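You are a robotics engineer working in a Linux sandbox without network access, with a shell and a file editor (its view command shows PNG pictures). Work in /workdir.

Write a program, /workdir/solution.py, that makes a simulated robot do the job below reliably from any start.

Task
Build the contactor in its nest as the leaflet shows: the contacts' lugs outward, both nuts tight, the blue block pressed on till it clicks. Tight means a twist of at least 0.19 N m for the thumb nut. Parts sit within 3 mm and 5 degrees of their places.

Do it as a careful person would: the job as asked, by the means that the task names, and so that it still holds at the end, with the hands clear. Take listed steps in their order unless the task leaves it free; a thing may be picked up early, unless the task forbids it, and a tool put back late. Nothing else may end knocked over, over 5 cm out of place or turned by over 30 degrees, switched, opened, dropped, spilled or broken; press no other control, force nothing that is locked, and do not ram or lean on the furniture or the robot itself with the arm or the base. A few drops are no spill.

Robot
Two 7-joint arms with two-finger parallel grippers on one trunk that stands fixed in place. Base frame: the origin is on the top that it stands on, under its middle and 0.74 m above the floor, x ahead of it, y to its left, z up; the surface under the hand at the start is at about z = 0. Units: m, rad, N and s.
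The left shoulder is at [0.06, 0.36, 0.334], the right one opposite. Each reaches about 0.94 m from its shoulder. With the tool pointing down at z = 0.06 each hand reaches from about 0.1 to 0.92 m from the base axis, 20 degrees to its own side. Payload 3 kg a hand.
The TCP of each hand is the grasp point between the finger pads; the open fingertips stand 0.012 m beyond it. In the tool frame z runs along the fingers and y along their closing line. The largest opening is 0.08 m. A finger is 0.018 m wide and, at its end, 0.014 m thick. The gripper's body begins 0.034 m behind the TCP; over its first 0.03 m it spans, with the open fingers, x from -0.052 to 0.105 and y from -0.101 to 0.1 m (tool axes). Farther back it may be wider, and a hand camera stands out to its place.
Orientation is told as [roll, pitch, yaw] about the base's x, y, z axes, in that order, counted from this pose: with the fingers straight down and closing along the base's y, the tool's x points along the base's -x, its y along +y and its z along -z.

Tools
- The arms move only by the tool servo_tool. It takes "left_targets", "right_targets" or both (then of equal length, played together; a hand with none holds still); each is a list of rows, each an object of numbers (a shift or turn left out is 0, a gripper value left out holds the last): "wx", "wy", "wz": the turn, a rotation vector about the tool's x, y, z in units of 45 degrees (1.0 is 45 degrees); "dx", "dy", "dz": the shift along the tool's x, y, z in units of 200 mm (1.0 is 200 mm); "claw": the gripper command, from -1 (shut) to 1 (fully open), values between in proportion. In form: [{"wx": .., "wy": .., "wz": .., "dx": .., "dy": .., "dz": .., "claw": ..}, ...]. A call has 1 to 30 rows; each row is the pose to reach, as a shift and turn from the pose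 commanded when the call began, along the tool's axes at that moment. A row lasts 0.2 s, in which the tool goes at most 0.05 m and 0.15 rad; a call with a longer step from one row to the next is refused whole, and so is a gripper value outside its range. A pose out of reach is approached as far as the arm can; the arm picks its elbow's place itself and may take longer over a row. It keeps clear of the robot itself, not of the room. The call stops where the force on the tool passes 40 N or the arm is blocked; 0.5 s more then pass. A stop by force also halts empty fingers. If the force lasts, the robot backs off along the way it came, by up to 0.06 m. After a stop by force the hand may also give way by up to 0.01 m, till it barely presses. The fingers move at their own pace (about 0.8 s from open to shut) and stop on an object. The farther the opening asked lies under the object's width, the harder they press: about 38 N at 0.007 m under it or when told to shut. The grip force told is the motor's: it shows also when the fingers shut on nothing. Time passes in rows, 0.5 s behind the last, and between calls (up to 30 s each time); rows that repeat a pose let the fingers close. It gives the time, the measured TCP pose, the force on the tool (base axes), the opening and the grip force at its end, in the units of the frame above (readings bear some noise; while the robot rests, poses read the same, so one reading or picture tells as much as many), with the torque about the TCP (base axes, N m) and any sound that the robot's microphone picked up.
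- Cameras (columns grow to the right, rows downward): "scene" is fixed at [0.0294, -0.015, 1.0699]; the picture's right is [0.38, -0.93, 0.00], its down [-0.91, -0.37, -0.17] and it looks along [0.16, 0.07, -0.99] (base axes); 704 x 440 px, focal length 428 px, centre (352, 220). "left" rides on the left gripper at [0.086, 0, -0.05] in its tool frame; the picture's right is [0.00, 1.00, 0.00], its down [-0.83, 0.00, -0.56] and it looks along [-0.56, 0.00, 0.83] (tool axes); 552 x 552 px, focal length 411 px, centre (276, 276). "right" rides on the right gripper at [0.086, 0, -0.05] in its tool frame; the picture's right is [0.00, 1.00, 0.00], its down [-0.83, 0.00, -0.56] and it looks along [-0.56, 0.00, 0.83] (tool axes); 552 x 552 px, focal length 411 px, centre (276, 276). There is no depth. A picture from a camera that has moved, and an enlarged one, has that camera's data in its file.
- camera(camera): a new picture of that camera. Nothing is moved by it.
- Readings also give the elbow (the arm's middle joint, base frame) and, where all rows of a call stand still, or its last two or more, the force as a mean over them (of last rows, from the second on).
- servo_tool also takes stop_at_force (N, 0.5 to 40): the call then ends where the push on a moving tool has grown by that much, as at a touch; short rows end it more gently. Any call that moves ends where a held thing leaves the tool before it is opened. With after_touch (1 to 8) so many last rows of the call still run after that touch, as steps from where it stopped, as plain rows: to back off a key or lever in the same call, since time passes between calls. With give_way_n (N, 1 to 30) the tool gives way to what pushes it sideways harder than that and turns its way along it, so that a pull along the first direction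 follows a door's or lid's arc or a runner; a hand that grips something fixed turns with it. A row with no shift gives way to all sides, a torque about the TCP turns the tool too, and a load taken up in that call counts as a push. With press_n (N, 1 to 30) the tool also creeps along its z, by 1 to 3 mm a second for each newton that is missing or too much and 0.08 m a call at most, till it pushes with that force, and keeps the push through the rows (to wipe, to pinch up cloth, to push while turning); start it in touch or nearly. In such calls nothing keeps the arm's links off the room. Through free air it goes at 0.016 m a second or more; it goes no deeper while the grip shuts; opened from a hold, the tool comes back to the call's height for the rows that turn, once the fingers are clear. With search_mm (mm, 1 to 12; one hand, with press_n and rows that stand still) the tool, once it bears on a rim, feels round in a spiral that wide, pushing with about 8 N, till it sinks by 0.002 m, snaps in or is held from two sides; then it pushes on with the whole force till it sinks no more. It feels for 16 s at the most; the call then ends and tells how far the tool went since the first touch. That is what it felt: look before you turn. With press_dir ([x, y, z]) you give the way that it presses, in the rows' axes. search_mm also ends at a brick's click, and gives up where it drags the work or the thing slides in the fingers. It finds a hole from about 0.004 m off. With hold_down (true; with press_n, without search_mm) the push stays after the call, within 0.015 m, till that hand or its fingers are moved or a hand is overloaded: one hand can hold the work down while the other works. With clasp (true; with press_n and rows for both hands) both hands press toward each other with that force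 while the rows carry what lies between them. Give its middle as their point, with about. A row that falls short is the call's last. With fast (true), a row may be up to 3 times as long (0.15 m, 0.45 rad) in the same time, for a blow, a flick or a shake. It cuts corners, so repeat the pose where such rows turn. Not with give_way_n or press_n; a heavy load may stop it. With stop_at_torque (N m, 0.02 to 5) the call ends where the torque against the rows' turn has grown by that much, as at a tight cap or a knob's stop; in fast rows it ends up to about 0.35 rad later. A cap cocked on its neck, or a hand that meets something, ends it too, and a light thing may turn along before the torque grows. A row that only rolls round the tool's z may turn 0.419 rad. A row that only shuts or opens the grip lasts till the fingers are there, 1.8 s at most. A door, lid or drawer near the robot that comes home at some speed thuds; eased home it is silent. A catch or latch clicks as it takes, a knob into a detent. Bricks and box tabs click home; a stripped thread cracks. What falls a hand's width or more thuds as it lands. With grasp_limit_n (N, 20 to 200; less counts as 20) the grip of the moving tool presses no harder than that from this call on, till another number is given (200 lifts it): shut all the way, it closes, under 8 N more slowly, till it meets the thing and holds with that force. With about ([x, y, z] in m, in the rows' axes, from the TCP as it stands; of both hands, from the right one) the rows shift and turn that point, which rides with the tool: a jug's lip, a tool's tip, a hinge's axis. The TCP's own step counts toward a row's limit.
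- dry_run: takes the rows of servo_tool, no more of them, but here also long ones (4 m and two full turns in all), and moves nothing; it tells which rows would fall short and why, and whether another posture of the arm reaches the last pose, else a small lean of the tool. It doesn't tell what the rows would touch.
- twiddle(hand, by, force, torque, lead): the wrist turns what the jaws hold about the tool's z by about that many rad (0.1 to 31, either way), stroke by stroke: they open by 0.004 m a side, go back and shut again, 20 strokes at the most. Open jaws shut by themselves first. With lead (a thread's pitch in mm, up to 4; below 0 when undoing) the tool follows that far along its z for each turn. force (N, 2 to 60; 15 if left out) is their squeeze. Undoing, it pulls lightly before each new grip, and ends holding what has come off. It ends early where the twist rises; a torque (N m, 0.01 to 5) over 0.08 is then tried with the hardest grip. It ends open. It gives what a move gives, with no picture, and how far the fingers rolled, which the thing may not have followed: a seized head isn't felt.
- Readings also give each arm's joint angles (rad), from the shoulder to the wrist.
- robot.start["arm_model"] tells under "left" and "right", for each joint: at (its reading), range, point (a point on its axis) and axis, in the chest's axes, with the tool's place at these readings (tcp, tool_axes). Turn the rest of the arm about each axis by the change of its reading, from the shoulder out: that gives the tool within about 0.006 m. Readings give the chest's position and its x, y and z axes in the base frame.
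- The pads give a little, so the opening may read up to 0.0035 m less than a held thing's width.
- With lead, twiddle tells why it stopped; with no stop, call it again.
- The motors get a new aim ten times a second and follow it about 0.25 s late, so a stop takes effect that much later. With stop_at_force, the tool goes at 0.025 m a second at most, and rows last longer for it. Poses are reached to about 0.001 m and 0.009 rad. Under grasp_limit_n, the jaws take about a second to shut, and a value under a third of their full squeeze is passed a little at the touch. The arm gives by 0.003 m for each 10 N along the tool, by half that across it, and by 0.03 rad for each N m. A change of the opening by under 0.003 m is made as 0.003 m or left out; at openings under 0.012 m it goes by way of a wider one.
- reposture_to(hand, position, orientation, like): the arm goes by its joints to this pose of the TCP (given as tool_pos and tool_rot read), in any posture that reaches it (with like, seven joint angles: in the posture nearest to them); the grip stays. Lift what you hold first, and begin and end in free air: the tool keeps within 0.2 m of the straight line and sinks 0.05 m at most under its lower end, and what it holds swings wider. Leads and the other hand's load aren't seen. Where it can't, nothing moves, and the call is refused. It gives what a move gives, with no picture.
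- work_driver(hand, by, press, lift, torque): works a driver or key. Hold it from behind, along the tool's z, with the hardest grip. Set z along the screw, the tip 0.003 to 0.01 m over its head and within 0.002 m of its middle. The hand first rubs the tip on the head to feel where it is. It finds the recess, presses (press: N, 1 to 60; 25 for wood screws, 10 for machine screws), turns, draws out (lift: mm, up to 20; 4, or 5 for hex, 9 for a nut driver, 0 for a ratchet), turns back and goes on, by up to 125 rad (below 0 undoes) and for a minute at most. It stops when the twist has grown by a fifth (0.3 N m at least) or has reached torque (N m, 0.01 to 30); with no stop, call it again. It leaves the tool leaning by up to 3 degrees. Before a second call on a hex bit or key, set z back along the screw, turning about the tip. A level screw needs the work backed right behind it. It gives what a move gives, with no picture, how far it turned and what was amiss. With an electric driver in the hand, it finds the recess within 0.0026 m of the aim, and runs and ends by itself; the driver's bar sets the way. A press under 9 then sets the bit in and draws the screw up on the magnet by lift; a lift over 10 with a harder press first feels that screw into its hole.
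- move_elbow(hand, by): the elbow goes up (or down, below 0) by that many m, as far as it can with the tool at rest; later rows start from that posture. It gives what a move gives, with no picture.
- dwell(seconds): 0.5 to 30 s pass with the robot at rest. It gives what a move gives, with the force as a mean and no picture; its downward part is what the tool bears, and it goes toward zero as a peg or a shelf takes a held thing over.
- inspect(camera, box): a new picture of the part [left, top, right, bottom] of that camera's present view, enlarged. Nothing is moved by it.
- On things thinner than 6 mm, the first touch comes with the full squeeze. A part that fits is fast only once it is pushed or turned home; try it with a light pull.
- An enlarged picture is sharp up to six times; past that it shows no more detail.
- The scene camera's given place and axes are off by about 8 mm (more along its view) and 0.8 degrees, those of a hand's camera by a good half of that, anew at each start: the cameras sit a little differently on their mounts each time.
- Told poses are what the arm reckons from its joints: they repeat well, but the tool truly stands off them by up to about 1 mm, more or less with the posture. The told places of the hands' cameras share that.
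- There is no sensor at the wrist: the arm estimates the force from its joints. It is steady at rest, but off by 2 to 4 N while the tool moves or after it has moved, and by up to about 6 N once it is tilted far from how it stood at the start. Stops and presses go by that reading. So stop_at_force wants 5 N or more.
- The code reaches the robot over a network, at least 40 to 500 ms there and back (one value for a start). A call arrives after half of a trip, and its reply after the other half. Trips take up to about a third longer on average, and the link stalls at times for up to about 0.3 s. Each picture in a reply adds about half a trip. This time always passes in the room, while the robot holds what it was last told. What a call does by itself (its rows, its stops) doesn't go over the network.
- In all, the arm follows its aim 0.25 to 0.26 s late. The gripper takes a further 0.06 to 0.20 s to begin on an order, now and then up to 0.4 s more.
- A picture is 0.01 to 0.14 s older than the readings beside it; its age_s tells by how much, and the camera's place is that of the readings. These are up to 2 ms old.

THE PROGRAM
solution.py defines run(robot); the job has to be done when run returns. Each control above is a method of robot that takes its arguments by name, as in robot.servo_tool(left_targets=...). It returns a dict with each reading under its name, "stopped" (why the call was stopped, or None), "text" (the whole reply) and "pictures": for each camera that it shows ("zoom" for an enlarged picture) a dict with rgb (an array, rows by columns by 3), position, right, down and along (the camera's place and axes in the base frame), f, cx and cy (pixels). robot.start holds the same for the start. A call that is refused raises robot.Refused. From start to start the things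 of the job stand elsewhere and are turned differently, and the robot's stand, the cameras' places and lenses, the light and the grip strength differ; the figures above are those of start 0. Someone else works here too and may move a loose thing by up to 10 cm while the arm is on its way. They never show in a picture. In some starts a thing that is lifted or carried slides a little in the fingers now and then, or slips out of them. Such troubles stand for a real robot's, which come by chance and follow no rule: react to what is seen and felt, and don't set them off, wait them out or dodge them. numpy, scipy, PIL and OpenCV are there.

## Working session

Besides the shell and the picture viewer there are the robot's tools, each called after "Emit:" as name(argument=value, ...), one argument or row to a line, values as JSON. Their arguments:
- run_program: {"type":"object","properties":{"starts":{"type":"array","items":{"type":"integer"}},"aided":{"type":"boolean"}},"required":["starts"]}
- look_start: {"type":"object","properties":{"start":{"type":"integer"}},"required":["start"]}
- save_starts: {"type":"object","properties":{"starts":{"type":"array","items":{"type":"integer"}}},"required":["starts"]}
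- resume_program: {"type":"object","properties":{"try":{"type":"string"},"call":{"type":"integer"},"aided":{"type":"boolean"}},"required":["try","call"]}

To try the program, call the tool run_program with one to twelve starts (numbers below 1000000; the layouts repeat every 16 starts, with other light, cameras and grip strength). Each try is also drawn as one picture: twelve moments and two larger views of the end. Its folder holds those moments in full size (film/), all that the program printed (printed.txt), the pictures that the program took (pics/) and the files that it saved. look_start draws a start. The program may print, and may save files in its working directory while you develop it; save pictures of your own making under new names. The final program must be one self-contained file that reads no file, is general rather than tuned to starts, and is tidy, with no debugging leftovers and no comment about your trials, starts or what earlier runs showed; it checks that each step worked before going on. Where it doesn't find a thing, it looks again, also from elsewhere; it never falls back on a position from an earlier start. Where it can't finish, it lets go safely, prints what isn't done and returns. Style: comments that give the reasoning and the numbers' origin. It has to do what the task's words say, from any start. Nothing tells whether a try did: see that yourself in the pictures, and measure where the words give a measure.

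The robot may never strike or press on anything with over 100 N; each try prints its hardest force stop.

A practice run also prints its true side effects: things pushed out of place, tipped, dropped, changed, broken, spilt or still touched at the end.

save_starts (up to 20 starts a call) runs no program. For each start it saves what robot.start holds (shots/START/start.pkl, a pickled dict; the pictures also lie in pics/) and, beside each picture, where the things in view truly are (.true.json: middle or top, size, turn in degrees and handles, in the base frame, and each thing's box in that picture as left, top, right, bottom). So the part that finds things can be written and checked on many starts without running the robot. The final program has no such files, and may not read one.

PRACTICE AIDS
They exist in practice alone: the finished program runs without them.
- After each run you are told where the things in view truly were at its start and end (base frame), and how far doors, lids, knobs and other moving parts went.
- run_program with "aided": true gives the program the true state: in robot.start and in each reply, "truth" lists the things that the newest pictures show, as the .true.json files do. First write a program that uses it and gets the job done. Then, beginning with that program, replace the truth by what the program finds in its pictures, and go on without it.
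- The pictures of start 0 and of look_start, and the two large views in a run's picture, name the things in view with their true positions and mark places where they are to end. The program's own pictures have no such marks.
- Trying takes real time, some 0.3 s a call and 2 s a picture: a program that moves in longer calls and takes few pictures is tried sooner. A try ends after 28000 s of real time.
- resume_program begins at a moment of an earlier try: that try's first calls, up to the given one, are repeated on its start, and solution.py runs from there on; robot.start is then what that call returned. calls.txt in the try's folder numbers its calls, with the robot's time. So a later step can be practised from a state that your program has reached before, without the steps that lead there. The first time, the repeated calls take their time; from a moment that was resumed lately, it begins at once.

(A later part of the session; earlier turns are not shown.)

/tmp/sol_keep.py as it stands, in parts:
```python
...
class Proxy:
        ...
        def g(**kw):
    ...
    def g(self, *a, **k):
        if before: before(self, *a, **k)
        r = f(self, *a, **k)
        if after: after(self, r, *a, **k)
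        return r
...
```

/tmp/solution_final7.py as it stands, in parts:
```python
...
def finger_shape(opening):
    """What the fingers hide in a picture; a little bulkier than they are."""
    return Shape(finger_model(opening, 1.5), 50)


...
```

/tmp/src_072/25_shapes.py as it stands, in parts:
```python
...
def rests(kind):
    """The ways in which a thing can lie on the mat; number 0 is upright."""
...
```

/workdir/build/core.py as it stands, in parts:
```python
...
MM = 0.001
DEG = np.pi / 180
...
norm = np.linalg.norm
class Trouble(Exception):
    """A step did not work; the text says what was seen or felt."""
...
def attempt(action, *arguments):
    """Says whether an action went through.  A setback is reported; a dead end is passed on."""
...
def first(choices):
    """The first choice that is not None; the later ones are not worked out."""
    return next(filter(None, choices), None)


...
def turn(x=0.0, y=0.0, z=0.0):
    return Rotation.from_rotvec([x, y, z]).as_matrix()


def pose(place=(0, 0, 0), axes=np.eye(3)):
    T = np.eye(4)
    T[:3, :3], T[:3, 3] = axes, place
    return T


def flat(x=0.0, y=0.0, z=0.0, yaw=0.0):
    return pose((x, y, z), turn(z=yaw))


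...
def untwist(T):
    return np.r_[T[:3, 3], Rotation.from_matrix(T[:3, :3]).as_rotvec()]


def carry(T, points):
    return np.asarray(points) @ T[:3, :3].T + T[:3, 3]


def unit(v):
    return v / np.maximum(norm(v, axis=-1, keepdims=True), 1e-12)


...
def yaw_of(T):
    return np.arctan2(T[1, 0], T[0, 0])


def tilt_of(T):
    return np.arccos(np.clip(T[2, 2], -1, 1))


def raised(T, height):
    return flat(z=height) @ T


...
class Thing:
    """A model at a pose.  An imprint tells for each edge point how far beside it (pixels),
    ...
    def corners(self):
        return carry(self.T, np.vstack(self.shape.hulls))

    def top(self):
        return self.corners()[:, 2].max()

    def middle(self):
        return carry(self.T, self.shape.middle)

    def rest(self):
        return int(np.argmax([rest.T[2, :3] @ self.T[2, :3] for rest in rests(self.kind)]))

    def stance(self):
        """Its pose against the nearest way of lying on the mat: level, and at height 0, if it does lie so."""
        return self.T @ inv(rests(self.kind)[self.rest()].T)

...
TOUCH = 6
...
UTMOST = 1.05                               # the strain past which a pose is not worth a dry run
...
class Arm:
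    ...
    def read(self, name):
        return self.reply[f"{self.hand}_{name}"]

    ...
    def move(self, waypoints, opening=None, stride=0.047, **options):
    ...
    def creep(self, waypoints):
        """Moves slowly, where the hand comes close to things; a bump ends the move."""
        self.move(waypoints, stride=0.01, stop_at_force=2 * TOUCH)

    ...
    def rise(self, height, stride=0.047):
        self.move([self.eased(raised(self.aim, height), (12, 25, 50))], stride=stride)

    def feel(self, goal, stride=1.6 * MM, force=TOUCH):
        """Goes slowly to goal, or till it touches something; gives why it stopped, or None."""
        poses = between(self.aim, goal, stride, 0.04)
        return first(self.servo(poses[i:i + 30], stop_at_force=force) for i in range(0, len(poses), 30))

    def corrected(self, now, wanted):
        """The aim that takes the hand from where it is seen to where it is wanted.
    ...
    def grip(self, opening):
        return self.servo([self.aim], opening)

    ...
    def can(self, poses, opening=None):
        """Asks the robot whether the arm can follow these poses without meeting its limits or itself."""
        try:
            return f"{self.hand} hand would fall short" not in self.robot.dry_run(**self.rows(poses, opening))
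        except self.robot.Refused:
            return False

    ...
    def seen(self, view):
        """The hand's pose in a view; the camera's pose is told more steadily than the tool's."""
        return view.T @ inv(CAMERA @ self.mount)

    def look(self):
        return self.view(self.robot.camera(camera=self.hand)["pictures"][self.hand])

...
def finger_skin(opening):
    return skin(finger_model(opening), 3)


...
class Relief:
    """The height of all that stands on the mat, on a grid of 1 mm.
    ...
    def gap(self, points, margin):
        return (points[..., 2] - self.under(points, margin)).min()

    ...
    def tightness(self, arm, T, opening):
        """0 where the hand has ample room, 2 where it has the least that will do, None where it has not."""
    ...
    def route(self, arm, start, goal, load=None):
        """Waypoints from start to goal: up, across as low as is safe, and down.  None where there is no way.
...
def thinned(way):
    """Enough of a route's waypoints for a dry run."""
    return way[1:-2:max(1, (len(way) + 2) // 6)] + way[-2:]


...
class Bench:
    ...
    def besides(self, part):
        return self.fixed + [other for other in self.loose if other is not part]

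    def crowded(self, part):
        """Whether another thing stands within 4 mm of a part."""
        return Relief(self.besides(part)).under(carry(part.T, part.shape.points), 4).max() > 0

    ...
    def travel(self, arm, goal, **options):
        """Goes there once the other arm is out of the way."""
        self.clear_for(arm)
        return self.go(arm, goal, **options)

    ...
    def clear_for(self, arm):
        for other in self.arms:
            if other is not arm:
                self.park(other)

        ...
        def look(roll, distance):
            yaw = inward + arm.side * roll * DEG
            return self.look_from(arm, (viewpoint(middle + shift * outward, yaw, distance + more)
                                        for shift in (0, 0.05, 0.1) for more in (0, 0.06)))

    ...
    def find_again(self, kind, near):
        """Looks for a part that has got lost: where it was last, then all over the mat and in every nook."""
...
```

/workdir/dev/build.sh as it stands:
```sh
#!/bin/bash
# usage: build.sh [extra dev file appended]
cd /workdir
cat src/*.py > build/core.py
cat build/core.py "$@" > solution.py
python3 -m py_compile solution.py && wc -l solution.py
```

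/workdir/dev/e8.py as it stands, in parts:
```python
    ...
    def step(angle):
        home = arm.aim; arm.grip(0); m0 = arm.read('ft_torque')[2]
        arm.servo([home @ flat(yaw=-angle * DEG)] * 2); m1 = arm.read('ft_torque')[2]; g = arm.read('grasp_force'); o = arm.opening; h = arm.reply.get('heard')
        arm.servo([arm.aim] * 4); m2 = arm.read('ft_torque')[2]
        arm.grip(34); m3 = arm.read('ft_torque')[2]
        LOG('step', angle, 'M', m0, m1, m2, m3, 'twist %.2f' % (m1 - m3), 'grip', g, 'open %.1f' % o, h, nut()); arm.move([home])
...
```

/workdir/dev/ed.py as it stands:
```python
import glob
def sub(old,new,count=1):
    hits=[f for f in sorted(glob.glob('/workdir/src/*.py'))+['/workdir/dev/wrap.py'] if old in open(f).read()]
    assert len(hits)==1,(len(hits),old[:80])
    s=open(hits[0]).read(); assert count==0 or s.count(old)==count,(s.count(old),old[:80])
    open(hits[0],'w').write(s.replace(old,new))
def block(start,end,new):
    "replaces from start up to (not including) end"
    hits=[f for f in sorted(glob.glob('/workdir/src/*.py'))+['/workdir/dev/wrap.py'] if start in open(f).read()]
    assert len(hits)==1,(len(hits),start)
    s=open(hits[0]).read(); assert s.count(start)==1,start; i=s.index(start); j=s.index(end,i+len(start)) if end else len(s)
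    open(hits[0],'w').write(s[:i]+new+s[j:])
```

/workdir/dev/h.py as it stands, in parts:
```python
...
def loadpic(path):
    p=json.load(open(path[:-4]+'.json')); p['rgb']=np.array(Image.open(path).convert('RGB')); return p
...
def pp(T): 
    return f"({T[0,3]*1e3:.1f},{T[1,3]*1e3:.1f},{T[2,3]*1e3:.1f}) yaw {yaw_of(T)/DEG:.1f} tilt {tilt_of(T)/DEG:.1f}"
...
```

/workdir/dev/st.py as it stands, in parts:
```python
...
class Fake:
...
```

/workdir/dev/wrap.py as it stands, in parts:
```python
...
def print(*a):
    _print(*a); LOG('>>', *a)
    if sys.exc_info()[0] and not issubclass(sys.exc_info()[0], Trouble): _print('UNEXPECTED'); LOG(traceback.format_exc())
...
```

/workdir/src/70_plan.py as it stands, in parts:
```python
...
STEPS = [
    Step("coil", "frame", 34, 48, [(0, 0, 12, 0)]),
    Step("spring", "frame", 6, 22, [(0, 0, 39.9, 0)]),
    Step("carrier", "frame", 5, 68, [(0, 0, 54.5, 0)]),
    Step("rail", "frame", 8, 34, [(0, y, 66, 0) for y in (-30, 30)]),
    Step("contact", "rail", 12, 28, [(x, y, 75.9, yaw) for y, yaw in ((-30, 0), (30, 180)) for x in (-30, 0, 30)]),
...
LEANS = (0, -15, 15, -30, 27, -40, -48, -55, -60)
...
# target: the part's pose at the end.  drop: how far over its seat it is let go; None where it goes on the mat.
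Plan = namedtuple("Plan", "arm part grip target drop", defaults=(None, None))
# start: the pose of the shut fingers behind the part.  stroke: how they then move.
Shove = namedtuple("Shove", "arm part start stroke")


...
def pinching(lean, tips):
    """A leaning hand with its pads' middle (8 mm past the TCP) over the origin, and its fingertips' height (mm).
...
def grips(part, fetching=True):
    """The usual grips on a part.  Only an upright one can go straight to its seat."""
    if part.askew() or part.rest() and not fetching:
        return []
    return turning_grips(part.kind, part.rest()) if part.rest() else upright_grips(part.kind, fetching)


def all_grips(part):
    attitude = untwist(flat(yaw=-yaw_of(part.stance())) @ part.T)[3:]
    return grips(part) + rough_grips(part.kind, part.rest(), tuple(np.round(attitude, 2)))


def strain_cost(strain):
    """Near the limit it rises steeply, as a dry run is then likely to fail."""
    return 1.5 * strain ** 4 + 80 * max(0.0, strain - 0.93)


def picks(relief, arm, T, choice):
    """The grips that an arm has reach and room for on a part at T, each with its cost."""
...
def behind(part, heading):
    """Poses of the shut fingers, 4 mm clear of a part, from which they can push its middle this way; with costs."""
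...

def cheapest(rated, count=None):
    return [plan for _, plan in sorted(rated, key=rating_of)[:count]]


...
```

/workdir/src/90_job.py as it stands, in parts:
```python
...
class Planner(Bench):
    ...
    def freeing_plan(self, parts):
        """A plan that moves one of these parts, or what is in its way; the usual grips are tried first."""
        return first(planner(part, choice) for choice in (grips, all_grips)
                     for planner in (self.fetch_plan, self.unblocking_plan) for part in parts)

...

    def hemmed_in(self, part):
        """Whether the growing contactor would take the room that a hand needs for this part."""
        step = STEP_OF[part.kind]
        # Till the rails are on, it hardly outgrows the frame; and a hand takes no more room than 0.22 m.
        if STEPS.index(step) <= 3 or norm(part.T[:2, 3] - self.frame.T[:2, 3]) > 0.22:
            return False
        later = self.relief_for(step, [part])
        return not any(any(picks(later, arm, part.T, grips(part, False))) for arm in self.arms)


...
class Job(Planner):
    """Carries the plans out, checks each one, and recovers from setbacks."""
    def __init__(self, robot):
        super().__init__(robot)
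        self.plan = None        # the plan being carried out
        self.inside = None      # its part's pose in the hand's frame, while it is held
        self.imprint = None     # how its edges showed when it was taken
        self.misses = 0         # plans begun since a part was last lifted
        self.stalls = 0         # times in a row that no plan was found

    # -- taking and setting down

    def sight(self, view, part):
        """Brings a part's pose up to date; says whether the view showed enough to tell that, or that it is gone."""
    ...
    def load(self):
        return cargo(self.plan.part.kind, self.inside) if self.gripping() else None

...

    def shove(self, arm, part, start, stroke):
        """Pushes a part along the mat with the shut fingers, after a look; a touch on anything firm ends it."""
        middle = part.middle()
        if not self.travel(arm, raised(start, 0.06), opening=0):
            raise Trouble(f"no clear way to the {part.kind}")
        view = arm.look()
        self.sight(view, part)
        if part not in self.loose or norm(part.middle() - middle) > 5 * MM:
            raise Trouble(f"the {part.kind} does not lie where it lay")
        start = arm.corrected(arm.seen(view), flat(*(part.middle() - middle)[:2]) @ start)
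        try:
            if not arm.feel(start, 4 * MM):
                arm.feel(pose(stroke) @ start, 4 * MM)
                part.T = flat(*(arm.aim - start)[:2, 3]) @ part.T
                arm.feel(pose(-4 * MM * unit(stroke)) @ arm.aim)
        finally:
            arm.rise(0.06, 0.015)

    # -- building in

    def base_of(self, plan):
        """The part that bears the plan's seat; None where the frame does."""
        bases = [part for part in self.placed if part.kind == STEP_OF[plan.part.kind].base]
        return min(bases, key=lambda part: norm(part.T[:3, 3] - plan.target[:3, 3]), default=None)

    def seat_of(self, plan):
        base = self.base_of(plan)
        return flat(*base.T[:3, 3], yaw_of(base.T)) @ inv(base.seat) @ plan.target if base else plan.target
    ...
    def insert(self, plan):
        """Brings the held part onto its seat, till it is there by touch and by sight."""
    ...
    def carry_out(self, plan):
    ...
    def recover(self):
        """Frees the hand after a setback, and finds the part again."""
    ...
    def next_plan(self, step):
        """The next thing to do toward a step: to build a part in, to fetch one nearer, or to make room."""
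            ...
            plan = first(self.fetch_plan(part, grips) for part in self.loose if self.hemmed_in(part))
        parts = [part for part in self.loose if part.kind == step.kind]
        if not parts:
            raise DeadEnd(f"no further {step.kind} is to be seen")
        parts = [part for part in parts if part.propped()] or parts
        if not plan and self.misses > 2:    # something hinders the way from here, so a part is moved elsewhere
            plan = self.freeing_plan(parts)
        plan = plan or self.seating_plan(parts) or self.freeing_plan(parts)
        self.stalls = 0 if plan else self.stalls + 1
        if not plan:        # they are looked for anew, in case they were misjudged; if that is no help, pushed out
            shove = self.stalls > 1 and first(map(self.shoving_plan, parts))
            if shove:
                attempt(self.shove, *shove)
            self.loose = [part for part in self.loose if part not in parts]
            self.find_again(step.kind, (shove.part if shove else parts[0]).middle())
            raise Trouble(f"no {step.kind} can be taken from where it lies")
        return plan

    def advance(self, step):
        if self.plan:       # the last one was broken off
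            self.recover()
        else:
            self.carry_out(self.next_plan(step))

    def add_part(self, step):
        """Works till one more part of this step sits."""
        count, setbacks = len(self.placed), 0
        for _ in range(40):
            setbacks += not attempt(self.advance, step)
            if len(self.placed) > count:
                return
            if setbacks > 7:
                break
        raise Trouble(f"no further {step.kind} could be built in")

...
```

```bash
cd /workdir && cat > /tmp/t161b.py <<'EOF'
exec(open('/workdir/dev/st.py').read())
j=Job(Fake())
PT,LT=pickle.load(open('/tmp/p161.pkl','rb')); j.leaflet=Thing('leaflet',LT)
F=flat(0.3,0,0,-90*DEG); j.frame,j.nest=Thing('frame',F),Thing('nest',F)
for st in STEPS[:4]:
    x,y,z,a=st.seats[0]; t=Thing(st.kind,F@flat(x*MM,y*MM,z*MM,a*DEG)); t.seat=t.T; j.placed.append(t)
for k,x,y,a in (('bridge',.398,-.153,138),('contact',.438,-.08,0),('chute',.353,.263,106),('contact',.288,-.133,110),('block',.455,-.2,0)):
    j.loose.append(Thing(k,flat(x,y,0,a*DEG)))
part=Thing('rail',PT); part.T=raised(part.T,-part.corners()[:,2].min()); j.loose.append(part)
for a in j.arms: a.bound=0.75
EOF
cat > /tmp/t161c.py <<'EOF'
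exec(open('/tmp/t161b.py').read())
print(j.leaflet.corners(), part.middle(), tilt_of(part.stance())/DEG, [pp(r.T) for r in rests('rail')])
w=Relief(j.besides(part))
for dy in (-0.08,-0.04,0,0.04,0.08,0.12):
    T=flat(0,dy)@part.T
    for name,rel in (('without',w),('with',Relief(j.besides(part)+[Thing('rail',T)]))):
        L=sorted(((c,g) for a in j.arms for c,g in picks(rel,a,T,all_grips(part))),key=rating_of)
        print(dy,name,len(L),[(round(c,1),pp(T@g.T),round(g.width),round(g.opening)) for c,g in L[:2]])
EOF
python3 /tmp/t161c.py; grep -n "FALLS" -A14 src/25_shapes.py | head -30; grep -n "def rail_model" -A10 src/20_models.py; grep -n "def leaflet_model" -A10 src/20_models.py
```

```text
[[ 0.692  0.177 -0.   ]
 [ 0.512  0.178 -0.   ]
 [ 0.51  -0.238 -0.   ]
 [ 0.69  -0.239 -0.   ]
 [ 0.603  0.177  0.265]
 [ 0.601  0.177  0.265]
 [ 0.599 -0.239  0.265]
 [ 0.601 -0.239  0.265]] [0.464 0.09  0.012] 55.01038489521817 ['(0.0,0.0,0.0) yaw 0.0 tilt 0.0', '(0.0,10.0,12.9) yaw 0.0 tilt 90.0']
-0.08 without 2 [(np.float64(8.6), '(464.2,53.2,26.9) yaw -167.2 tilt 0.1', 0, 58), (np.float64(8.7), '(464.2,53.2,26.9) yaw -167.2 tilt 0.1', 0, 58)]
-0.08 with 0 []
-0.04 without 2 [(np.float64(8.6), '(464.2,93.2,26.9) yaw -167.2 tilt 0.1', 0, 58), (np.float64(8.7), '(464.2,93.2,26.9) yaw -167.2 tilt 0.1', 0, 58)]
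-0.04 with 0 []
0 without 4 [(np.float64(8.7), '(464.2,133.2,26.9) yaw -167.2 tilt 0.1', 0, 58), (np.float64(8.7), '(464.2,133.2,26.9) yaw -167.2 tilt 0.1', 0, 58)]
0 with 0 []
0.04 without 18 [(np.float64(8.7), '(464.2,173.2,26.9) yaw -167.2 tilt 0.1', 0, 58), (np.float64(8.7), '(464.2,173.2,26.9) yaw -167.2 tilt 0.1', 0, 58)]
0.04 with 0 []
0.08 without 62 [(np.float64(8.6), '(464.2,213.2,26.9) yaw -167.2 tilt 0.1', 0, 58), (np.float64(8.8), '(464.2,213.2,26.9) yaw 12.8 tilt 0.1', 0, 58)]
0.08 with 0 []
0.12 without 144 [(np.float64(8.6), '(464.2,253.2,26.9) yaw -167.2 tilt 0.1', 0, 58), (np.float64(8.9), '(464.2,253.2,26.9) yaw 12.8 tilt 0.1', 0, 58)]
0.12 with 2 [(np.float64(15.1), '(466.0,186.7,24.9) yaw -76.0 tilt 30.1', 0, 41), (np.float64(17.5), '(466.0,186.7,24.9) yaw -76.0 tilt 30.1', 0, 41)]
20:FALLS = {
21-    "coil": [(X, (90,), (0, 0, 14), 40)],
22-    "spring": [(X, (90,), (0, 0, 7), 31.6)],
23-    "carrier": [(X, (90,), (0, 0, 25), 73.8)],
24-    "rail": [(X, (90,), (0, 0, 26), 65)],
25-    "contact": [(X, (90, 207), (0, -12, 5), 20.8), (Y, (90,), (0, -16.5, 14), 2.9), (-Y, (90,), (0, -16.5, 14), 2.9)],
26-    "bridge": [(Y, (90, 180), (0, 0, 5), 45.8), (X, (90,), (0, 0, 5), 15.8)],
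27-    "chute": [(X, (90,), (0, 0, 44), 22), (X, (180,), (0, 0, 12), 32.9)],
28-    "nut": [(X, (90, 180), (0, 0, 9), 24.4)],
29-    "block": [(X, (90, 180), (0, 0, 13), 39.8), (Y, (90,), (0, 0, 13), 32)],
30-}
31-# T is the part's pose over its spot on the mat; a turn back about the axis leads to the rest numbered back.
32-Rest = namedtuple("Rest", "T axis point width back")
33-
34-
--
45:    for axis, angles, point, width in FALLS.get(kind, ()):
46-        for angle in angles:
47-            T, back = grounded(kind, turn(*axis * angle * DEG)), len(found) - 1 if angle > 90 else 0
48-            found.append(Rest(T, axis, carry(T, np.array(point) * MM) / MM, width, back))
49-    return found
50-
145:def rail_model():
146-    pieces = [box(0, 0, 131.9, 25.9, 0, 9.9)]
147-    for s in BOTH:
148-        pieces += [hoop(s * 58, 0, 6.1, 9.9), box(s * 15, 0, 6.3, 25.6, 9.9, 13.9),
149-                   box(s * 43.1, 0, 2.5, 25.6, 9.9, 13.9)]
150-    return pieces + [piece for x in (-30, 0, 30) for piece in pin(x, 0, 9.9, 22)]
151-
152-
153-def contact_model():
154-    """The origin is in the bore; the lug stands at -y, the silver pad lies at +y."""
155-    return [box(0, -1, 20.8, 33.9, 0, 2.9), box(0, -16.5, 20.8, 2.9, 2.9, 18.9),
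200:def leaflet_model():
201-    """A tent board; x runs along its ridge."""
202-    return [box(0, 0, 416, 180, 0, 265, (416, 2))]
203-
204-
205-def plinth_model():
206-    """The foot of the camera's post, which stands on the base frame's origin."""
207-    return [prism(circle(0, 0, 97, 0, 16), circle(0, 0, 97, 45, 16)), box(0, 0, 64, 64, 45, 61)]
208-
209-
210-def finger_model(opening, extra=0.0):
```

```bash
cd /workdir && rm -rf src && cp -r /tmp/src_072 src && grep -n "def find_propped" -A62 src/40_finding.py | grep -n -i "twin\|symm"; cat > /tmp/e2.py <<'EOF'
import sys; sys.path.insert(0,'/workdir/dev')
from ed import *
sub('''Plan = namedtuple("Plan", "arm part grip target drop", defaults=(None, None))
''','''Plan = namedtuple("Plan", "arm part grip target drop", defaults=(None, None))
# start: the pose of the shut fingers behind the part.  stroke: how they then move.
Shove = namedtuple("Shove", "arm part start stroke")
''')
sub('''def cheapest(rated, count=None):
''','''def behind(part, heading, tips):
    """Poses of the shut fingers, 4 mm clear of a part, from which they can push its middle this way; with costs."""
    alone, middle = Relief([part]), flat(*part.middle()[:2], 0, heading)
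    for roll, lean in itertools.product(range(0, 360, 90), LEANS):
        hand, lowest = pinching(lean, tips)
        if lowest < part.top() / MM - 5:        # else the tips might ride over it
            starts = (middle @ flat(-back * MM, yaw=roll * DEG) @ hand for back in range(10, 200))
            yield abs(lean) / 20, next(T for T in starts if alone.gap(carry(T, finger_skin(0)), 4) > 0)


def cheapest(rated, count=None):
''')
sub('''    def hemmed_in(self, part):
''','''    def shoves(self, part, heading, length, tips, relief, without):
        """The ways to push a part so far, with the fingertips at this height (mm), each with its cost."""
        steps = np.linspace(0, length, int(length / 0.01) + 2)[1:, None] * turn(z=heading)[:, 0]
        before, after = (norm(point[:2] - (0.3, 0)) for point in (part.middle(), part.middle() + steps[-1]))
        # Within 0.35 m of that point there is sure to be mat.
        if after > max(0.35, before) or without.gap(carry(part.T, part.shape.points) + steps[:, None], 0) < -3 * MM:
            return
        for (cost, start), arm in itertools.product(behind(part, heading, tips), self.arms):
            hands = [pose(step) @ start for step in steps]
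            strain = arm.strain([start, *hands]).max()
            if strain <= UTMOST:
                rooms = [relief.tightness(arm, start, 0), *(without.tightness(arm, T, 0) for T in hands)]
                if None not in rooms:
                    yield cost + max(rooms) + strain_cost(strain), Shove(arm, part, start, steps[-1])

    def choose_shove(self, rated, relief):
        for shove in cheapest(rated, 30):
            self.clear_for(shove.arm)
            there = relief.route(shove.arm, shove.arm.aim, raised(shove.start, 0.06))
            if there and shove.arm.can([*thinned(there), shove.start, pose(shove.stroke) @ shove.start], 0):
                return shove
        return None

    def tipping_plan(self, part):
        """A push near its top that rolls a part from an odd pose on to the nearest side for which there are grips."""
        relief, stance = self.relief(), part.stance()
        heading, length = np.arctan2(*-stance[1::-1, 2]), 4 * MM + part.top() * np.sin(tilt_of(stance))
        rated = self.shoves(part, heading, length, max(3.5, part.top() / MM - 8), relief, Relief(self.besides(part)))
        return self.choose_shove(rated, relief)

    def sliding_plan(self, part):
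        """A low push that brings out a part which lies too close to a fixed thing for any grip."""
        relief, others, rated = self.relief(), self.besides(part), []
        without, headings = Relief(others), yaw_of(part.stance()) + np.arange(0, 360, 45) * DEG
        for heading, length in itertools.product(headings, (0.06, 0.1, 0.14)):
            shoves = list(self.shoves(part, heading, length, 3.5, relief, without))
            if shoves:      # it is judged 20 mm short of the end, as it may lag or swerve
                moved = Thing(part.kind, pose((length - 0.02) * turn(z=heading)[:, 0]) @ part.T)
                later = Relief([*others, moved])
                worth = [cost for arm in self.arms for cost, _ in picks(later, arm, moved.T, all_grips(part))]
                rated += [(cost + min(worth) + 5 * length, shove) for cost, shove in shoves if worth]
        return self.choose_shove(rated, relief)

    def hemmed_in(self, part):
''')
sub('''        self.misses = 0         # plans begun since a part was last lifted
''','''        self.misses = 0         # plans begun since a part was last lifted
        self.stalls = 0         # times in a row that no plan was found
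        self.oddities = Counter()       # by kind, how often a part was found lying in an odd pose
''')
sub('''    # -- building in
''','''    def shove(self, arm, part, start, stroke):
        """Pushes a part with the shut fingers, after a look; a touch on anything firm ends it."""
        middle = part.middle()
        if not self.travel(arm, raised(start, 0.06), opening=0):
            raise Trouble(f"no clear way to the {part.kind}")
        view = arm.look()
        self.sight(view, part)
        if part not in self.loose or norm(part.middle() - middle) > 6 * MM:
            raise Trouble(f"the {part.kind} does not lie where it lay")
        start = arm.corrected(arm.seen(view), flat(*(part.middle() - middle)[:2]) @ start)
        try:
            if not arm.feel(start, 4 * MM):
                arm.feel(pose(stroke) @ start, 4 * MM, 2 * TOUCH)
                part.T = flat(*(arm.aim - start)[:2, 3]) @ part.T
                arm.creep([pose(-4 * MM * unit(stroke)) @ arm.aim])
        finally:
            arm.rise(0.06, 0.015)

    # -- building in
''')
sub('''        if not plan:        # they are looked for anew, in case they were misjudged
''','''        self.stalls = 0 if plan else self.stalls + 1
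        if not plan:        # they are looked for anew, in case they were misjudged
''')
sub('''    def advance(self, step):
        if self.plan:       # the last one was broken off
            self.recover()
        else:
            self.carry_out(self.next_plan(step))
''','''    def next_shove(self, step):
        """Pushing is less sure than gripping: it is for a part that stays in an odd pose, or that nothing can take."""
        parts = [part for part in self.loose if part.kind == step.kind and part.corners()[:, 2].min() < 8 * MM]
        odd = [part for part in parts if tilt_of(part.stance()) > 20 * DEG and not self.crowded(part)]
        self.oddities[step.kind] += bool(odd)
        shove = first(map(self.tipping_plan, odd)) if self.oddities[step.kind] > 1 else None
        return shove or (first(map(self.sliding_plan, parts)) if self.stalls > 1 else None)

    def advance(self, step):
        if self.plan:       # the last one was broken off
            return self.recover()
        shove = self.next_shove(step)
        if not shove:
            return self.carry_out(self.next_plan(step))
        self.stalls, self.oddities[step.kind] = 0, 0
        attempt(self.shove, *shove)
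        self.loose = [part for part in self.loose if part is not shove.part]
        return self.find_again(step.kind, shove.part.middle())
''')
EOF
python3 /tmp/e2.py
cat > /tmp/t161c.py <<'EOF'
exec(open('/tmp/t161b.py').read())
Arm.can=lambda *a:True; Job.clear_for=lambda *a:None
def show(s): print(s and (s.arm.hand,pp(s.start),np.round(untwist(flat(yaw=-yaw_of(s.start))@s.start)[3:]/DEG),s.stroke))
print('top',part.top(),part.corners()[:,0].min(),part.corners()[:,0].max(), 'studs point', part.T[:3,2], j.crowded(part))
t=time.time(); show(j.next_shove(STEPS[3])); show(j.next_shove(STEPS[3])); print(time.time()-t)
t=time.time(); show(j.sliding_plan(part)); print(time.time()-t)
for x in (0.47,0.485,0.495):
    part.T=flat(x,0.09,0,yaw_of(part.stance()))@rests('rail')[1].T; rel=j.relief()
    print(x,'studs',part.T[:3,2],part.corners()[:,0].max(),[[round(c,1) for c,g in picks(rel,a,part.T,grips(part))] for a in j.arms],[len(list(picks(rel,a,part.T,all_grips(part)))) for a in j.arms])
    t=time.time(); show(j.sliding_plan(part)); print(time.time()-t)
EOF
python3 /tmp/t161c.py
```

```text
top 0.02938641406703926 0.4494324465707444 0.4818951559826526 studs point [-0.574  0.006 -0.819] False
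None
('left', '(437.6,88.3,33.4) yaw -177.0 tilt 0.0', array([ 0.,  0., -0.]), array([0.028, 0.001, 0.   ]))
0.4757251739501953
('left', '(466.5,-5.3,15.5) yaw -178.2 tilt 0.0', array([ 0.,  0., -0.]), array([-0.004,  0.14 ,  0.   ]))
8.612868785858154
0.47 studs [-1.    -0.031  0.   ] 0.4820375235511446 [[], []] [0, 0]
None
9.909299850463867
0.485 studs [-1.    -0.031  0.   ] 0.4970375235511446 [[], []] [0, 0]
None
9.39591670036316
0.495 studs [-1.    -0.031  0.   ] 0.5070375235511447 [[], []] [0, 0]
None
6.8192644119262695
```

```bash
cd /workdir && cat > /tmp/e3.py <<'EOF'
import sys; sys.path.insert(0,'/workdir/dev')
from ed import *
sub('''        relief, others, rated = self.relief(), self.besides(part), []
        without, headings = Relief(others), yaw_of(part.stance()) + np.arange(0, 360, 45) * DEG
        for heading, length in itertools.product(headings, (0.06, 0.1, 0.14)):
''','''        relief, without, rated = self.relief(), Relief(self.besides(part)), []
        headings = yaw_of(part.stance()) + np.arange(0, 360, 45) * DEG
        for heading, length in itertools.product(headings, (0.06, 0.1, 0.14, 0.18)):
''')
sub('''                later = Relief([*others, moved])
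''','''                later = Relief([*self.fixed, moved])        # loose neighbours can be fetched away
''')
EOF
python3 /tmp/e3.py
cat >> /tmp/t161c.py <<'EOF'
for y in (0.19,0.23,0.27):
    part.T=flat(0.475,y,0,yaw_of(part.stance()))@rests('rail')[1].T
    t=time.time(); p=j.freeing_plan([part]); print(y, p and (p.arm.hand,p.part.kind,pp(p.part.T@p.grip.T),p.grip.rest,pp(p.target)),time.time()-t)
EOF
python3 /tmp/t161c.py; grep -n "def find_propped" -A45 src/40_finding.py
```

```text
top 0.02938641406703926 0.4494324465707444 0.4818951559826526 studs point [-0.574  0.006 -0.819] False
None
('left', '(437.6,88.3,33.4) yaw -177.0 tilt 0.0', array([ 0.,  0., -0.]), array([0.028, 0.001, 0.   ]))
0.7136070728302002
('left', '(466.5,-5.3,15.5) yaw -178.2 tilt 0.0', array([ 0.,  0., -0.]), array([-0.006,  0.18 ,  0.   ]))
12.774858951568604
0.47 studs [-1.    -0.031  0.   ] 0.4820375235511446 [[], []] [0, 0]
None
14.853907823562622
0.485 studs [-1.    -0.031  0.   ] 0.4970375235511446 [[], []] [0, 0]
None
11.74105978012085
0.495 studs [-1.    -0.031  0.   ] 0.5070375235511447 [[], []] [0, 0]
None
8.878889083862305
0.19 ('right', 'chute', '(353.0,263.0,34.0) yaw -74.0 tilt 0.0', 0, '(140.0,140.0,0.0) yaw 90.0 tilt 0.0') 1.0960748195648193
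0.23 ('right', 'chute', '(353.0,263.0,34.0) yaw -74.0 tilt 0.0', 0, '(200.0,200.0,0.0) yaw 120.0 tilt 0.0') 0.8006694316864014
0.27 ('right', 'chute', '(353.0,263.0,34.0) yaw -74.0 tilt 0.0', 0, '(140.0,140.0,0.0) yaw 90.0 tilt 0.0') 0.9462940692901611
245:def find_propped(views, kind, point, known):
246-    """The best pose that several views bear out for a part that lies anyhow near point, and its support."""
247-    size, rough, starts = norm(SHAPES[kind].high - SHAPES[kind].low) / MM, [], []
248-    for view in views:
249-        discount(view, known)
250-    for view in views:
251-        for thing in itertools.islice(suspects(view, kind, point, known), 200):
252-            # One view does not tell the depth, nor the tilt well; the others do.
253-            ray = unit(thing.middle() - view.T[:3, 3])
254-            moves = np.array([pose(depth * MM * ray) for depth in span(16, 2.5)])
255-            rough.append(best_move(views, thing, moves, size / 40))
256-    for _, thing in sorted(rough, key=rating_of, reverse=True):
257-        if all(norm(untwist(inv(other.T) @ thing.T) / spread(10, 10, 10, 25, 25, 25)) > 1 for other in starts):
258-            starts.append(thing)
259-        if len(starts) == 20:
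260-            break
261-    return max((pinned(views, thing, known) for thing in starts), key=rating_of, default=(0, None))
262-
263-
264-def follow(view, part, others):
265-    """Follows a held part by its imprint, as the camera rides with the fingers.  Gives the support.
266-
267-    Between the pads a part can slide and swing about the closing line, and turn a little about the hand's axis.
268-    """
269-    hand = view.fingers[0].T
270-    inside, pads = inv(hand) @ part.T, hand @ flat(z=-8 * MM)
271-    freedom = np.kron(np.eye(2), abs(inside[:3, :3].T)) @ spread(2, 0.6, 2, 0.6, 2, 1.4)
272-    freedom[5] *= bool(PERIODS[part.kind])
273-    fit([view], {part: 0.15 * freedom}, others, (0.7, 0.5, 0.3, 0.2))
274-    sureness, trial = support(view, part, others), Thing(part.kind, part.T, part.imprint)
275-    if sureness < 0.55:     # of a part that slid, only the edges along the slide stay put
276-        # A wider search would offer the edges of like parts beneath.
277-        for count, stride in ((3, 1.4), (3, 0.5)):
278-            slips = lattice(span(count, stride), 0, span(count, stride), 0, span(4, 2 * stride), span(2, 2 * stride))
279-            best, trial.T = best_fit(view, trial, pads @ slips @ inv(pads) @ trial.T, freedom, others, stride / 2, 10)
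280-        if best > sureness + 0.15:
281-            sureness, part.T = best, trial.T
282-    return sureness
283-
284-
285-def sighted(view, thing, others=()):
286-    """Where a big thing shows in a picture whose camera may be up to 18 mm off; gives the support too."""
287-    poses = view.T @ lattice(span(9, 2), span(9, 2), span(1, 10), 0, 0, 0) @ inv(view.T) @ thing.T
288-    return best_fit(view, thing, poses, spread(4, 4, 4, 0.5, 0.5, 1), others, 1.3)
289-
290-
```

```bash
cd /workdir && cat > /tmp/e4.py <<'EOF'
import sys,re; sys.path.insert(0,'/workdir/dev')
from ed import *
s=open('/workdir/src/90_job.py').read()
a=s.index('    def tipping_plan(self, part):'); b=s.index('    def hemmed_in(self, part):')
s=s[:a]+'''    def prospect(self, part, shift=0):
        """The cost of the best grip on a part once it is shifted and lies flat; loose neighbours can be fetched away."""
        lying = flat(yaw=yaw_of(part.stance())) @ rests(part.kind)[part.rest()].T
        place = part.middle() + shift + toppling(part) - carry(lying, part.shape.middle)
        moved = Thing(part.kind, flat(*place[:2]) @ lying)
        relief = Relief([*self.fixed, moved])
        return min((cost for arm in self.arms for cost, _ in picks(relief, arm, moved.T, all_grips(moved))),
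                   default=np.inf)

    def tipping_plan(self, part):
        """A push near its top that rolls a part from an odd pose on to the nearest side for which there are grips."""
        if self.prospect(part) == np.inf:
            return None
        relief, way, tips = self.relief(), toppling(part), max(3.5, part.top() / MM - 8)
        rated = self.shoves(part, np.arctan2(*way[1::-1]), norm(way) + 4 * MM, tips, relief, Relief(self.besides(part)))
        return self.choose_shove(rated, relief)

    def sliding_plan(self, part):
        """A low push that brings out a part which lies too close to a fixed thing for any grip."""
        relief, without, rated = self.relief(), Relief(self.besides(part)), []
        headings = yaw_of(part.stance()) + np.arange(0, 360, 45) * DEG
        for heading, length in itertools.product(headings, (0.06, 0.1, 0.14, 0.18)):
            shoves = list(self.shoves(part, heading, length, 3.5, relief, without))
            # It is judged 20 mm short of the end, as it may lag or swerve.
            worth = self.prospect(part, (length - 0.02) * turn(z=heading)[:, 0]) if shoves else np.inf
            rated += [(cost + worth + 5 * length, shove) for cost, shove in shoves if worth < np.inf]
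        return self.choose_shove(rated, relief)

'''+s[b:]
a=s.index('    def next_shove(self, step):'); b=s.index('    def add_part(self, step):')
s=s[:a]+'''    def next_shove(self, step):
        """Pushing is less sure than gripping: it is for a part that stays in an odd pose, or that nothing can take."""
        parts = [part for part in self.loose if part.kind == step.kind and part.corners()[:, 2].min() < 8 * MM]
        odd = [part for part in parts if tilt_of(part.stance()) > 20 * DEG and not self.crowded(part)]
        self.oddities[step.kind] += bool(odd)
        if odd and self.oddities[step.kind] > 1:
            return first(planner(part) for planner in (self.tipping_plan, self.sliding_plan) for part in odd)
        return first(map(self.sliding_plan, parts)) if self.stalls > 1 else None

    def advance(self, step):
        shove = None if self.plan else self.next_shove(step)
        if self.plan:       # the last one was broken off
            self.recover()
        elif shove:
            self.stalls = 0
            attempt(self.shove, *shove)
            self.loose = [part for part in self.loose if part is not shove.part]
            self.find_again(step.kind, shove.part.middle())
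        else:
            self.carry_out(self.next_plan(step))

'''+s[b:]
open('/workdir/src/90_job.py','w').write(s)
sub('''def cheapest(rated, count=None):
''','''def toppling(part):
    """How far over the mat a part's top moves as it rolls on to its nearest side."""
    return -part.top() * part.stance()[:3, 2] * (1, 1, 0)


def cheapest(rated, count=None):
''')
EOF
python3 /tmp/e4.py
cat > /tmp/t161c.py <<'EOF'
exec(open('/tmp/t161b.py').read())
Arm.can=lambda *a:True; Job.clear_for=lambda *a:None
def show(s): print(s and (s.arm.hand,pp(s.start),np.round(untwist(flat(yaw=-yaw_of(s.start))@s.start)[3:]/DEG),s.stroke)); return s
T0=part.T.copy()
for dx in (0,0.004,-0.004):
    part.T=flat(dx)@T0; j.oddities.clear()
    t=time.time(); show(j.next_shove(STEPS[3])); s=show(j.next_shove(STEPS[3])); print(time.time()-t)
    if not s: continue
    part.T=pose(s.stroke*(1-0.004/norm(s.stroke)))@part.T
    s=show(j.next_shove(STEPS[3])); print(time.time()-t)
    m=part.middle()+s.stroke*0.7
    part.T=flat(*m[:2],0,yaw_of(part.stance()))@rests('rail')[1].T
    print('landed',pp(part.T), j.next_shove(STEPS[3]))
    p=j.freeing_plan([part]); print(p and (p.arm.hand,p.part.kind,pp(p.part.T@p.grip.T),p.grip.rest,pp(p.target)),time.time()-t)
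EOF
python3 /tmp/t161c.py
```

```text
None
('left', '(466.5,-5.3,15.5) yaw -178.2 tilt 0.0', array([ 0.,  0., -0.]), array([-0.002,  0.06 ,  0.   ]))
17.373761892318726
('left', '(435.8,144.2,33.4) yaw -177.0 tilt 0.0', array([ 0.,  0., -0.]), array([0.028, 0.001, 0.   ]))
18.707067728042603
landed (491.4,146.9,12.9) yaw -88.2 tilt 90.0 None
('left', 'rail', '(461.4,146.0,19.8) yaw -178.2 tilt 30.0', 0, '(481.7,320.0,2.2) yaw -90.0 tilt 10.0') 19.409218549728394
None
('left', '(470.5,-5.3,15.5) yaw -178.2 tilt 0.0', array([ 0.,  0., -0.]), array([-0.002,  0.06 ,  0.   ]))
16.628769397735596
('left', '(439.8,144.2,33.4) yaw -177.0 tilt 0.0', array([ 0.,  0., -0.]), array([0.028, 0.001, 0.   ]))
17.95306420326233
landed (495.4,146.9,12.9) yaw -88.2 tilt 90.0 None
('left', 'rail', '(465.4,146.0,19.8) yaw -178.2 tilt 30.0', 0, '(481.7,320.0,2.2) yaw -90.0 tilt 10.0') 18.662912845611572
None
('left', '(433.6,88.3,33.4) yaw -177.0 tilt 0.0', array([ 0.,  0., -0.]), array([0.028, 0.001, 0.   ]))
1.2620277404785156
None
12.150008916854858
Traceback (most recent call last):
  File "/tmp/t161c.py", line 11, in <module>
    m=part.middle()+s.stroke*0.7
                    ^^^^^^^^
AttributeError: 'NoneType' object has no attribute 'stroke'
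```

```bash
cd /workdir && cat > /tmp/e5.py <<'EOF'
import sys,re; sys.path.insert(0,'/workdir/dev')
from ed import *
sub('''        place = part.middle() + shift + toppling(part) - carry(lying, part.shape.middle)
''','''        place = part.middle() + shift + 1.4 * toppling(part) - carry(lying, part.shape.middle)      # it may skid too
''')
sub('''        if odd and self.oddities[step.kind] > 1:
''','''        if odd and self.oddities[step.kind] % 4 > 1:        # two tries of each in turn
''')
sub('''"""The cost of the best grip on a part once it is shifted and lies flat; loose neighbours can be fetched away."""''',
'''"""The cost of the best grip on a part once it is shifted and lies flat; loose neighbours can be moved."""''')
EOF
python3 /tmp/e5.py
cat >> /tmp/t161c.py <<'EOF'
print(finger_shape(0).points.shape)
a=j.arms[0]; a.reply={**Fake.start,'left_opening':0.0}
v=a.view(loadpic('/workdir/runs/072_start161/pics/559_left.png')); part.T=T0; print(a.opening, j.sight(v,part), pp(part.T))
EOF
python3 /tmp/t161c.py; dev/build.sh; awk 'length>120' solution.py; python3 -m pyflakes solution.py; diff /tmp/solution_final7.py solution.py
```

```text
None
('left', '(466.5,-5.3,15.5) yaw -178.2 tilt 0.0', array([ 0.,  0., -0.]), array([-0.002,  0.06 ,  0.   ]))
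17.3267719745636
('left', '(435.8,144.2,33.4) yaw -177.0 tilt 0.0', array([ 0.,  0., -0.]), array([0.028, 0.001, 0.   ]))
18.575596570968628
landed (491.4,146.9,12.9) yaw -88.2 tilt 90.0 None
('left', 'rail', '(461.4,146.0,19.8) yaw -178.2 tilt 30.0', 0, '(481.7,320.0,2.2) yaw -90.0 tilt 10.0') 19.21402859687805
None
('left', '(470.5,-5.3,15.5) yaw -178.2 tilt 0.0', array([ 0.,  0., -0.]), array([-0.002,  0.06 ,  0.   ]))
16.418834447860718
('left', '(439.8,144.2,33.4) yaw -177.0 tilt 0.0', array([ 0.,  0., -0.]), array([0.028, 0.001, 0.   ]))
17.675369024276733
landed (495.4,146.9,12.9) yaw -88.2 tilt 90.0 None
('left', 'rail', '(465.4,146.0,19.8) yaw -178.2 tilt 30.0', 0, '(481.7,320.0,2.2) yaw -90.0 tilt 10.0') 18.355879306793213
None
('left', '(462.5,-5.3,15.5) yaw -178.2 tilt 0.0', array([ 0.,  0., -0.]), array([-0.002,  0.06 ,  0.   ]))
15.085474014282227
('left', '(431.8,144.2,33.4) yaw -177.0 tilt 0.0', array([ 0.,  0., -0.]), array([0.028, 0.001, 0.   ]))
16.35441517829895
landed (487.4,146.9,12.9) yaw -88.2 tilt 90.0 None
('left', 'rail', '(457.4,146.0,19.8) yaw -178.2 tilt 30.0', 0, '(481.7,320.0,2.2) yaw -90.0 tilt 10.0') 17.03266930580139
(20, 3)
0.0 True (469.5,91.7,22.1) yaw -88.1 tilt 141.3
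2668 solution.py
1422a1423,1424
> # start: the pose of the shut fingers behind the part.  stroke: how they then move.
> Shove = namedtuple("Shove", "arm part start stroke")
1588a1591,1605
> def behind(part, heading, tips):
>     """Poses of the shut fingers, 4 mm clear of a part, from which they can push its middle this way; with costs."""
>     alone, middle = Relief([part]), flat(*part.middle()[:2], 0, heading)
>     for roll, lean in itertools.product(range(0, 360, 90), LEANS):
>         hand, lowest = pinching(lean, tips)
>         if lowest < part.top() / MM - 5:        # else the tips might ride over it
>             starts = (middle @ flat(-back * MM, yaw=roll * DEG) @ hand for back in range(10, 200))
>             yield abs(lean) / 20, next(T for T in starts if alone.gap(carry(T, finger_skin(0)), 4) > 0)
> 
> 
> def toppling(part):
>     """How far over the mat a part's top moves as it rolls on to its nearest side."""
>     return -part.top() * part.stance()[:3, 2] * (1, 1, 0)
> 
> 
2062a2080,2130
>     def shoves(self, part, heading, length, tips, relief, without):
>         """The ways to push a part so far, with the fingertips at this height (mm), each with its cost."""
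>         steps = np.linspace(0, length, int(length / 0.01) + 2)[1:, None] * turn(z=heading)[:, 0]
>         before, after = (norm(point[:2] - (0.3, 0)) for point in (part.middle(), part.middle() + steps[-1]))
>         # Within 0.35 m of that point there is sure to be mat.
>         if after > max(0.35, before) or without.gap(carry(part.T, part.shape.points) + steps[:, None], 0) < -3 * MM:
>             return
>         for (cost, start), arm in itertools.product(behind(part, heading, tips), self.arms):
>             hands = [pose(step) @ start for step in steps]
>             strain = arm.strain([start, *hands]).max()
>             if strain <= UTMOST:
>                 rooms = [relief.tightness(arm, start, 0), *(without.tightness(arm, T, 0) for T in hands)]
>                 if None not in rooms:
>                     yield cost + max(rooms) + strain_cost(strain), Shove(arm, part, start, steps[-1])
> 
>     def choose_shove(self, rated, relief):
>         for shove in cheapest(rated, 30):
>             self.clear_for(shove.arm)
>             there = relief.route(shove.arm, shove.arm.aim, raised(shove.start, 0.06))
>             if there and shove.arm.can([*thinned(there), shove.start, pose(shove.stroke) @ shove.start], 0):
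>                 return shove
>         return None
> 
>     def prospect(self, part, shift=0):
>         """The cost of the best grip on a part once it is shifted and lies flat; loose neighbours can be moved."""
>         lying = flat(yaw=yaw_of(part.stance())) @ rests(part.kind)[part.rest()].T
>         place = part.middle() + shift + 1.4 * toppling(part) - carry(lying, part.shape.middle)      # it may skid too
>         moved = Thing(part.kind, flat(*place[:2]) @ lying)
>         relief = Relief([*self.fixed, moved])
>         return min((cost for arm in self.arms for cost, _ in picks(relief, arm, moved.T, all_grips(moved))),
>                    default=np.inf)
> 
>     def tipping_plan(self, part):
>         """A push near its top that rolls a part from an odd pose on to the nearest side for which there are grips."""
>         if self.prospect(part) == np.inf:
>             return None
>         relief, way, tips = self.relief(), toppling(part), max(3.5, part.top() / MM - 8)
>         rated = self.shoves(part, np.arctan2(*way[1::-1]), norm(way) + 4 * MM, tips, relief, Relief(self.besides(part)))
>         return self.choose_shove(rated, relief)
> 
>     def sliding_plan(self, part):
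>         """A low push that brings out a part which lies too close to a fixed thing for any grip."""
>         relief, without, rated = self.relief(), Relief(self.besides(part)), []
>         headings = yaw_of(part.stance()) + np.arange(0, 360, 45) * DEG
>         for heading, length in itertools.product(headings, (0.06, 0.1, 0.14, 0.18)):
>             shoves = list(self.shoves(part, heading, length, 3.5, relief, without))
>             # It is judged 20 mm short of the end, as it may lag or swerve.
>             worth = self.prospect(part, (length - 0.02) * turn(z=heading)[:, 0]) if shoves else np.inf
>             rated += [(cost + worth + 5 * length, shove) for cost, shove in shoves if worth < np.inf]
>         return self.choose_shove(rated, relief)
> 
2089a2158,2159
>         self.stalls = 0         # times in a row that no plan was found
>         self.oddities = Counter()       # by kind, how often a part was found lying in an odd pose
2240a2311,2328
>     def shove(self, arm, part, start, stroke):
>         """Pushes a part with the shut fingers, after a look; a touch on anything firm ends it."""
>         middle = part.middle()
>         if not self.travel(arm, raised(start, 0.06), opening=0):
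>             raise Trouble(f"no clear way to the {part.kind}")
>         view = arm.look()
>         self.sight(view, part)
>         if part not in self.loose or norm(part.middle() - middle) > 6 * MM:
>             raise Trouble(f"the {part.kind} does not lie where it lay")
>         start = arm.corrected(arm.seen(view), flat(*(part.middle() - middle)[:2]) @ start)
>         try:
>             if not arm.feel(start, 4 * MM):
>                 arm.feel(pose(stroke) @ start, 4 * MM, 2 * TOUCH)
>                 part.T = flat(*(arm.aim - start)[:2, 3]) @ part.T
>                 arm.creep([pose(-4 * MM * unit(stroke)) @ arm.aim])
>         finally:
>             arm.rise(0.06, 0.015)
> 
2508a2597
>         self.stalls = 0 if plan else self.stalls + 1
2514a2604,2612
>     def next_shove(self, step):
>         """Pushing is less sure than gripping: it is for a part that stays in an odd pose, or that nothing can take."""
>         parts = [part for part in self.loose if part.kind == step.kind and part.corners()[:, 2].min() < 8 * MM]
>         odd = [part for part in parts if tilt_of(part.stance()) > 20 * DEG and not self.crowded(part)]
>         self.oddities[step.kind] += bool(odd)
>         if odd and self.oddities[step.kind] % 4 > 1:        # two tries of each in turn
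>             return first(planner(part) for planner in (self.tipping_plan, self.sliding_plan) for part in odd)
>         return first(map(self.sliding_plan, parts)) if self.stalls > 1 else None
> 
2515a2614
>         shove = None if self.plan else self.next_shove(step)
2517a2617,2621
>         elif shove:
>             self.stalls = 0
>             attempt(self.shove, *shove)
>             self.loose = [part for part in self.loose if part is not shove.part]
>             self.find_again(step.kind, shove.part.middle())
python3.13: No module named pyflakes
```

```bash
cd /workdir && cp solution.py /tmp/solution_final8.py && rm -rf /tmp/src_073 && cp -r src /tmp/src_073 && md5sum solution.py
```

```text
8a9793bf4e45e1388fe016fbb7cb2105  solution.py
```

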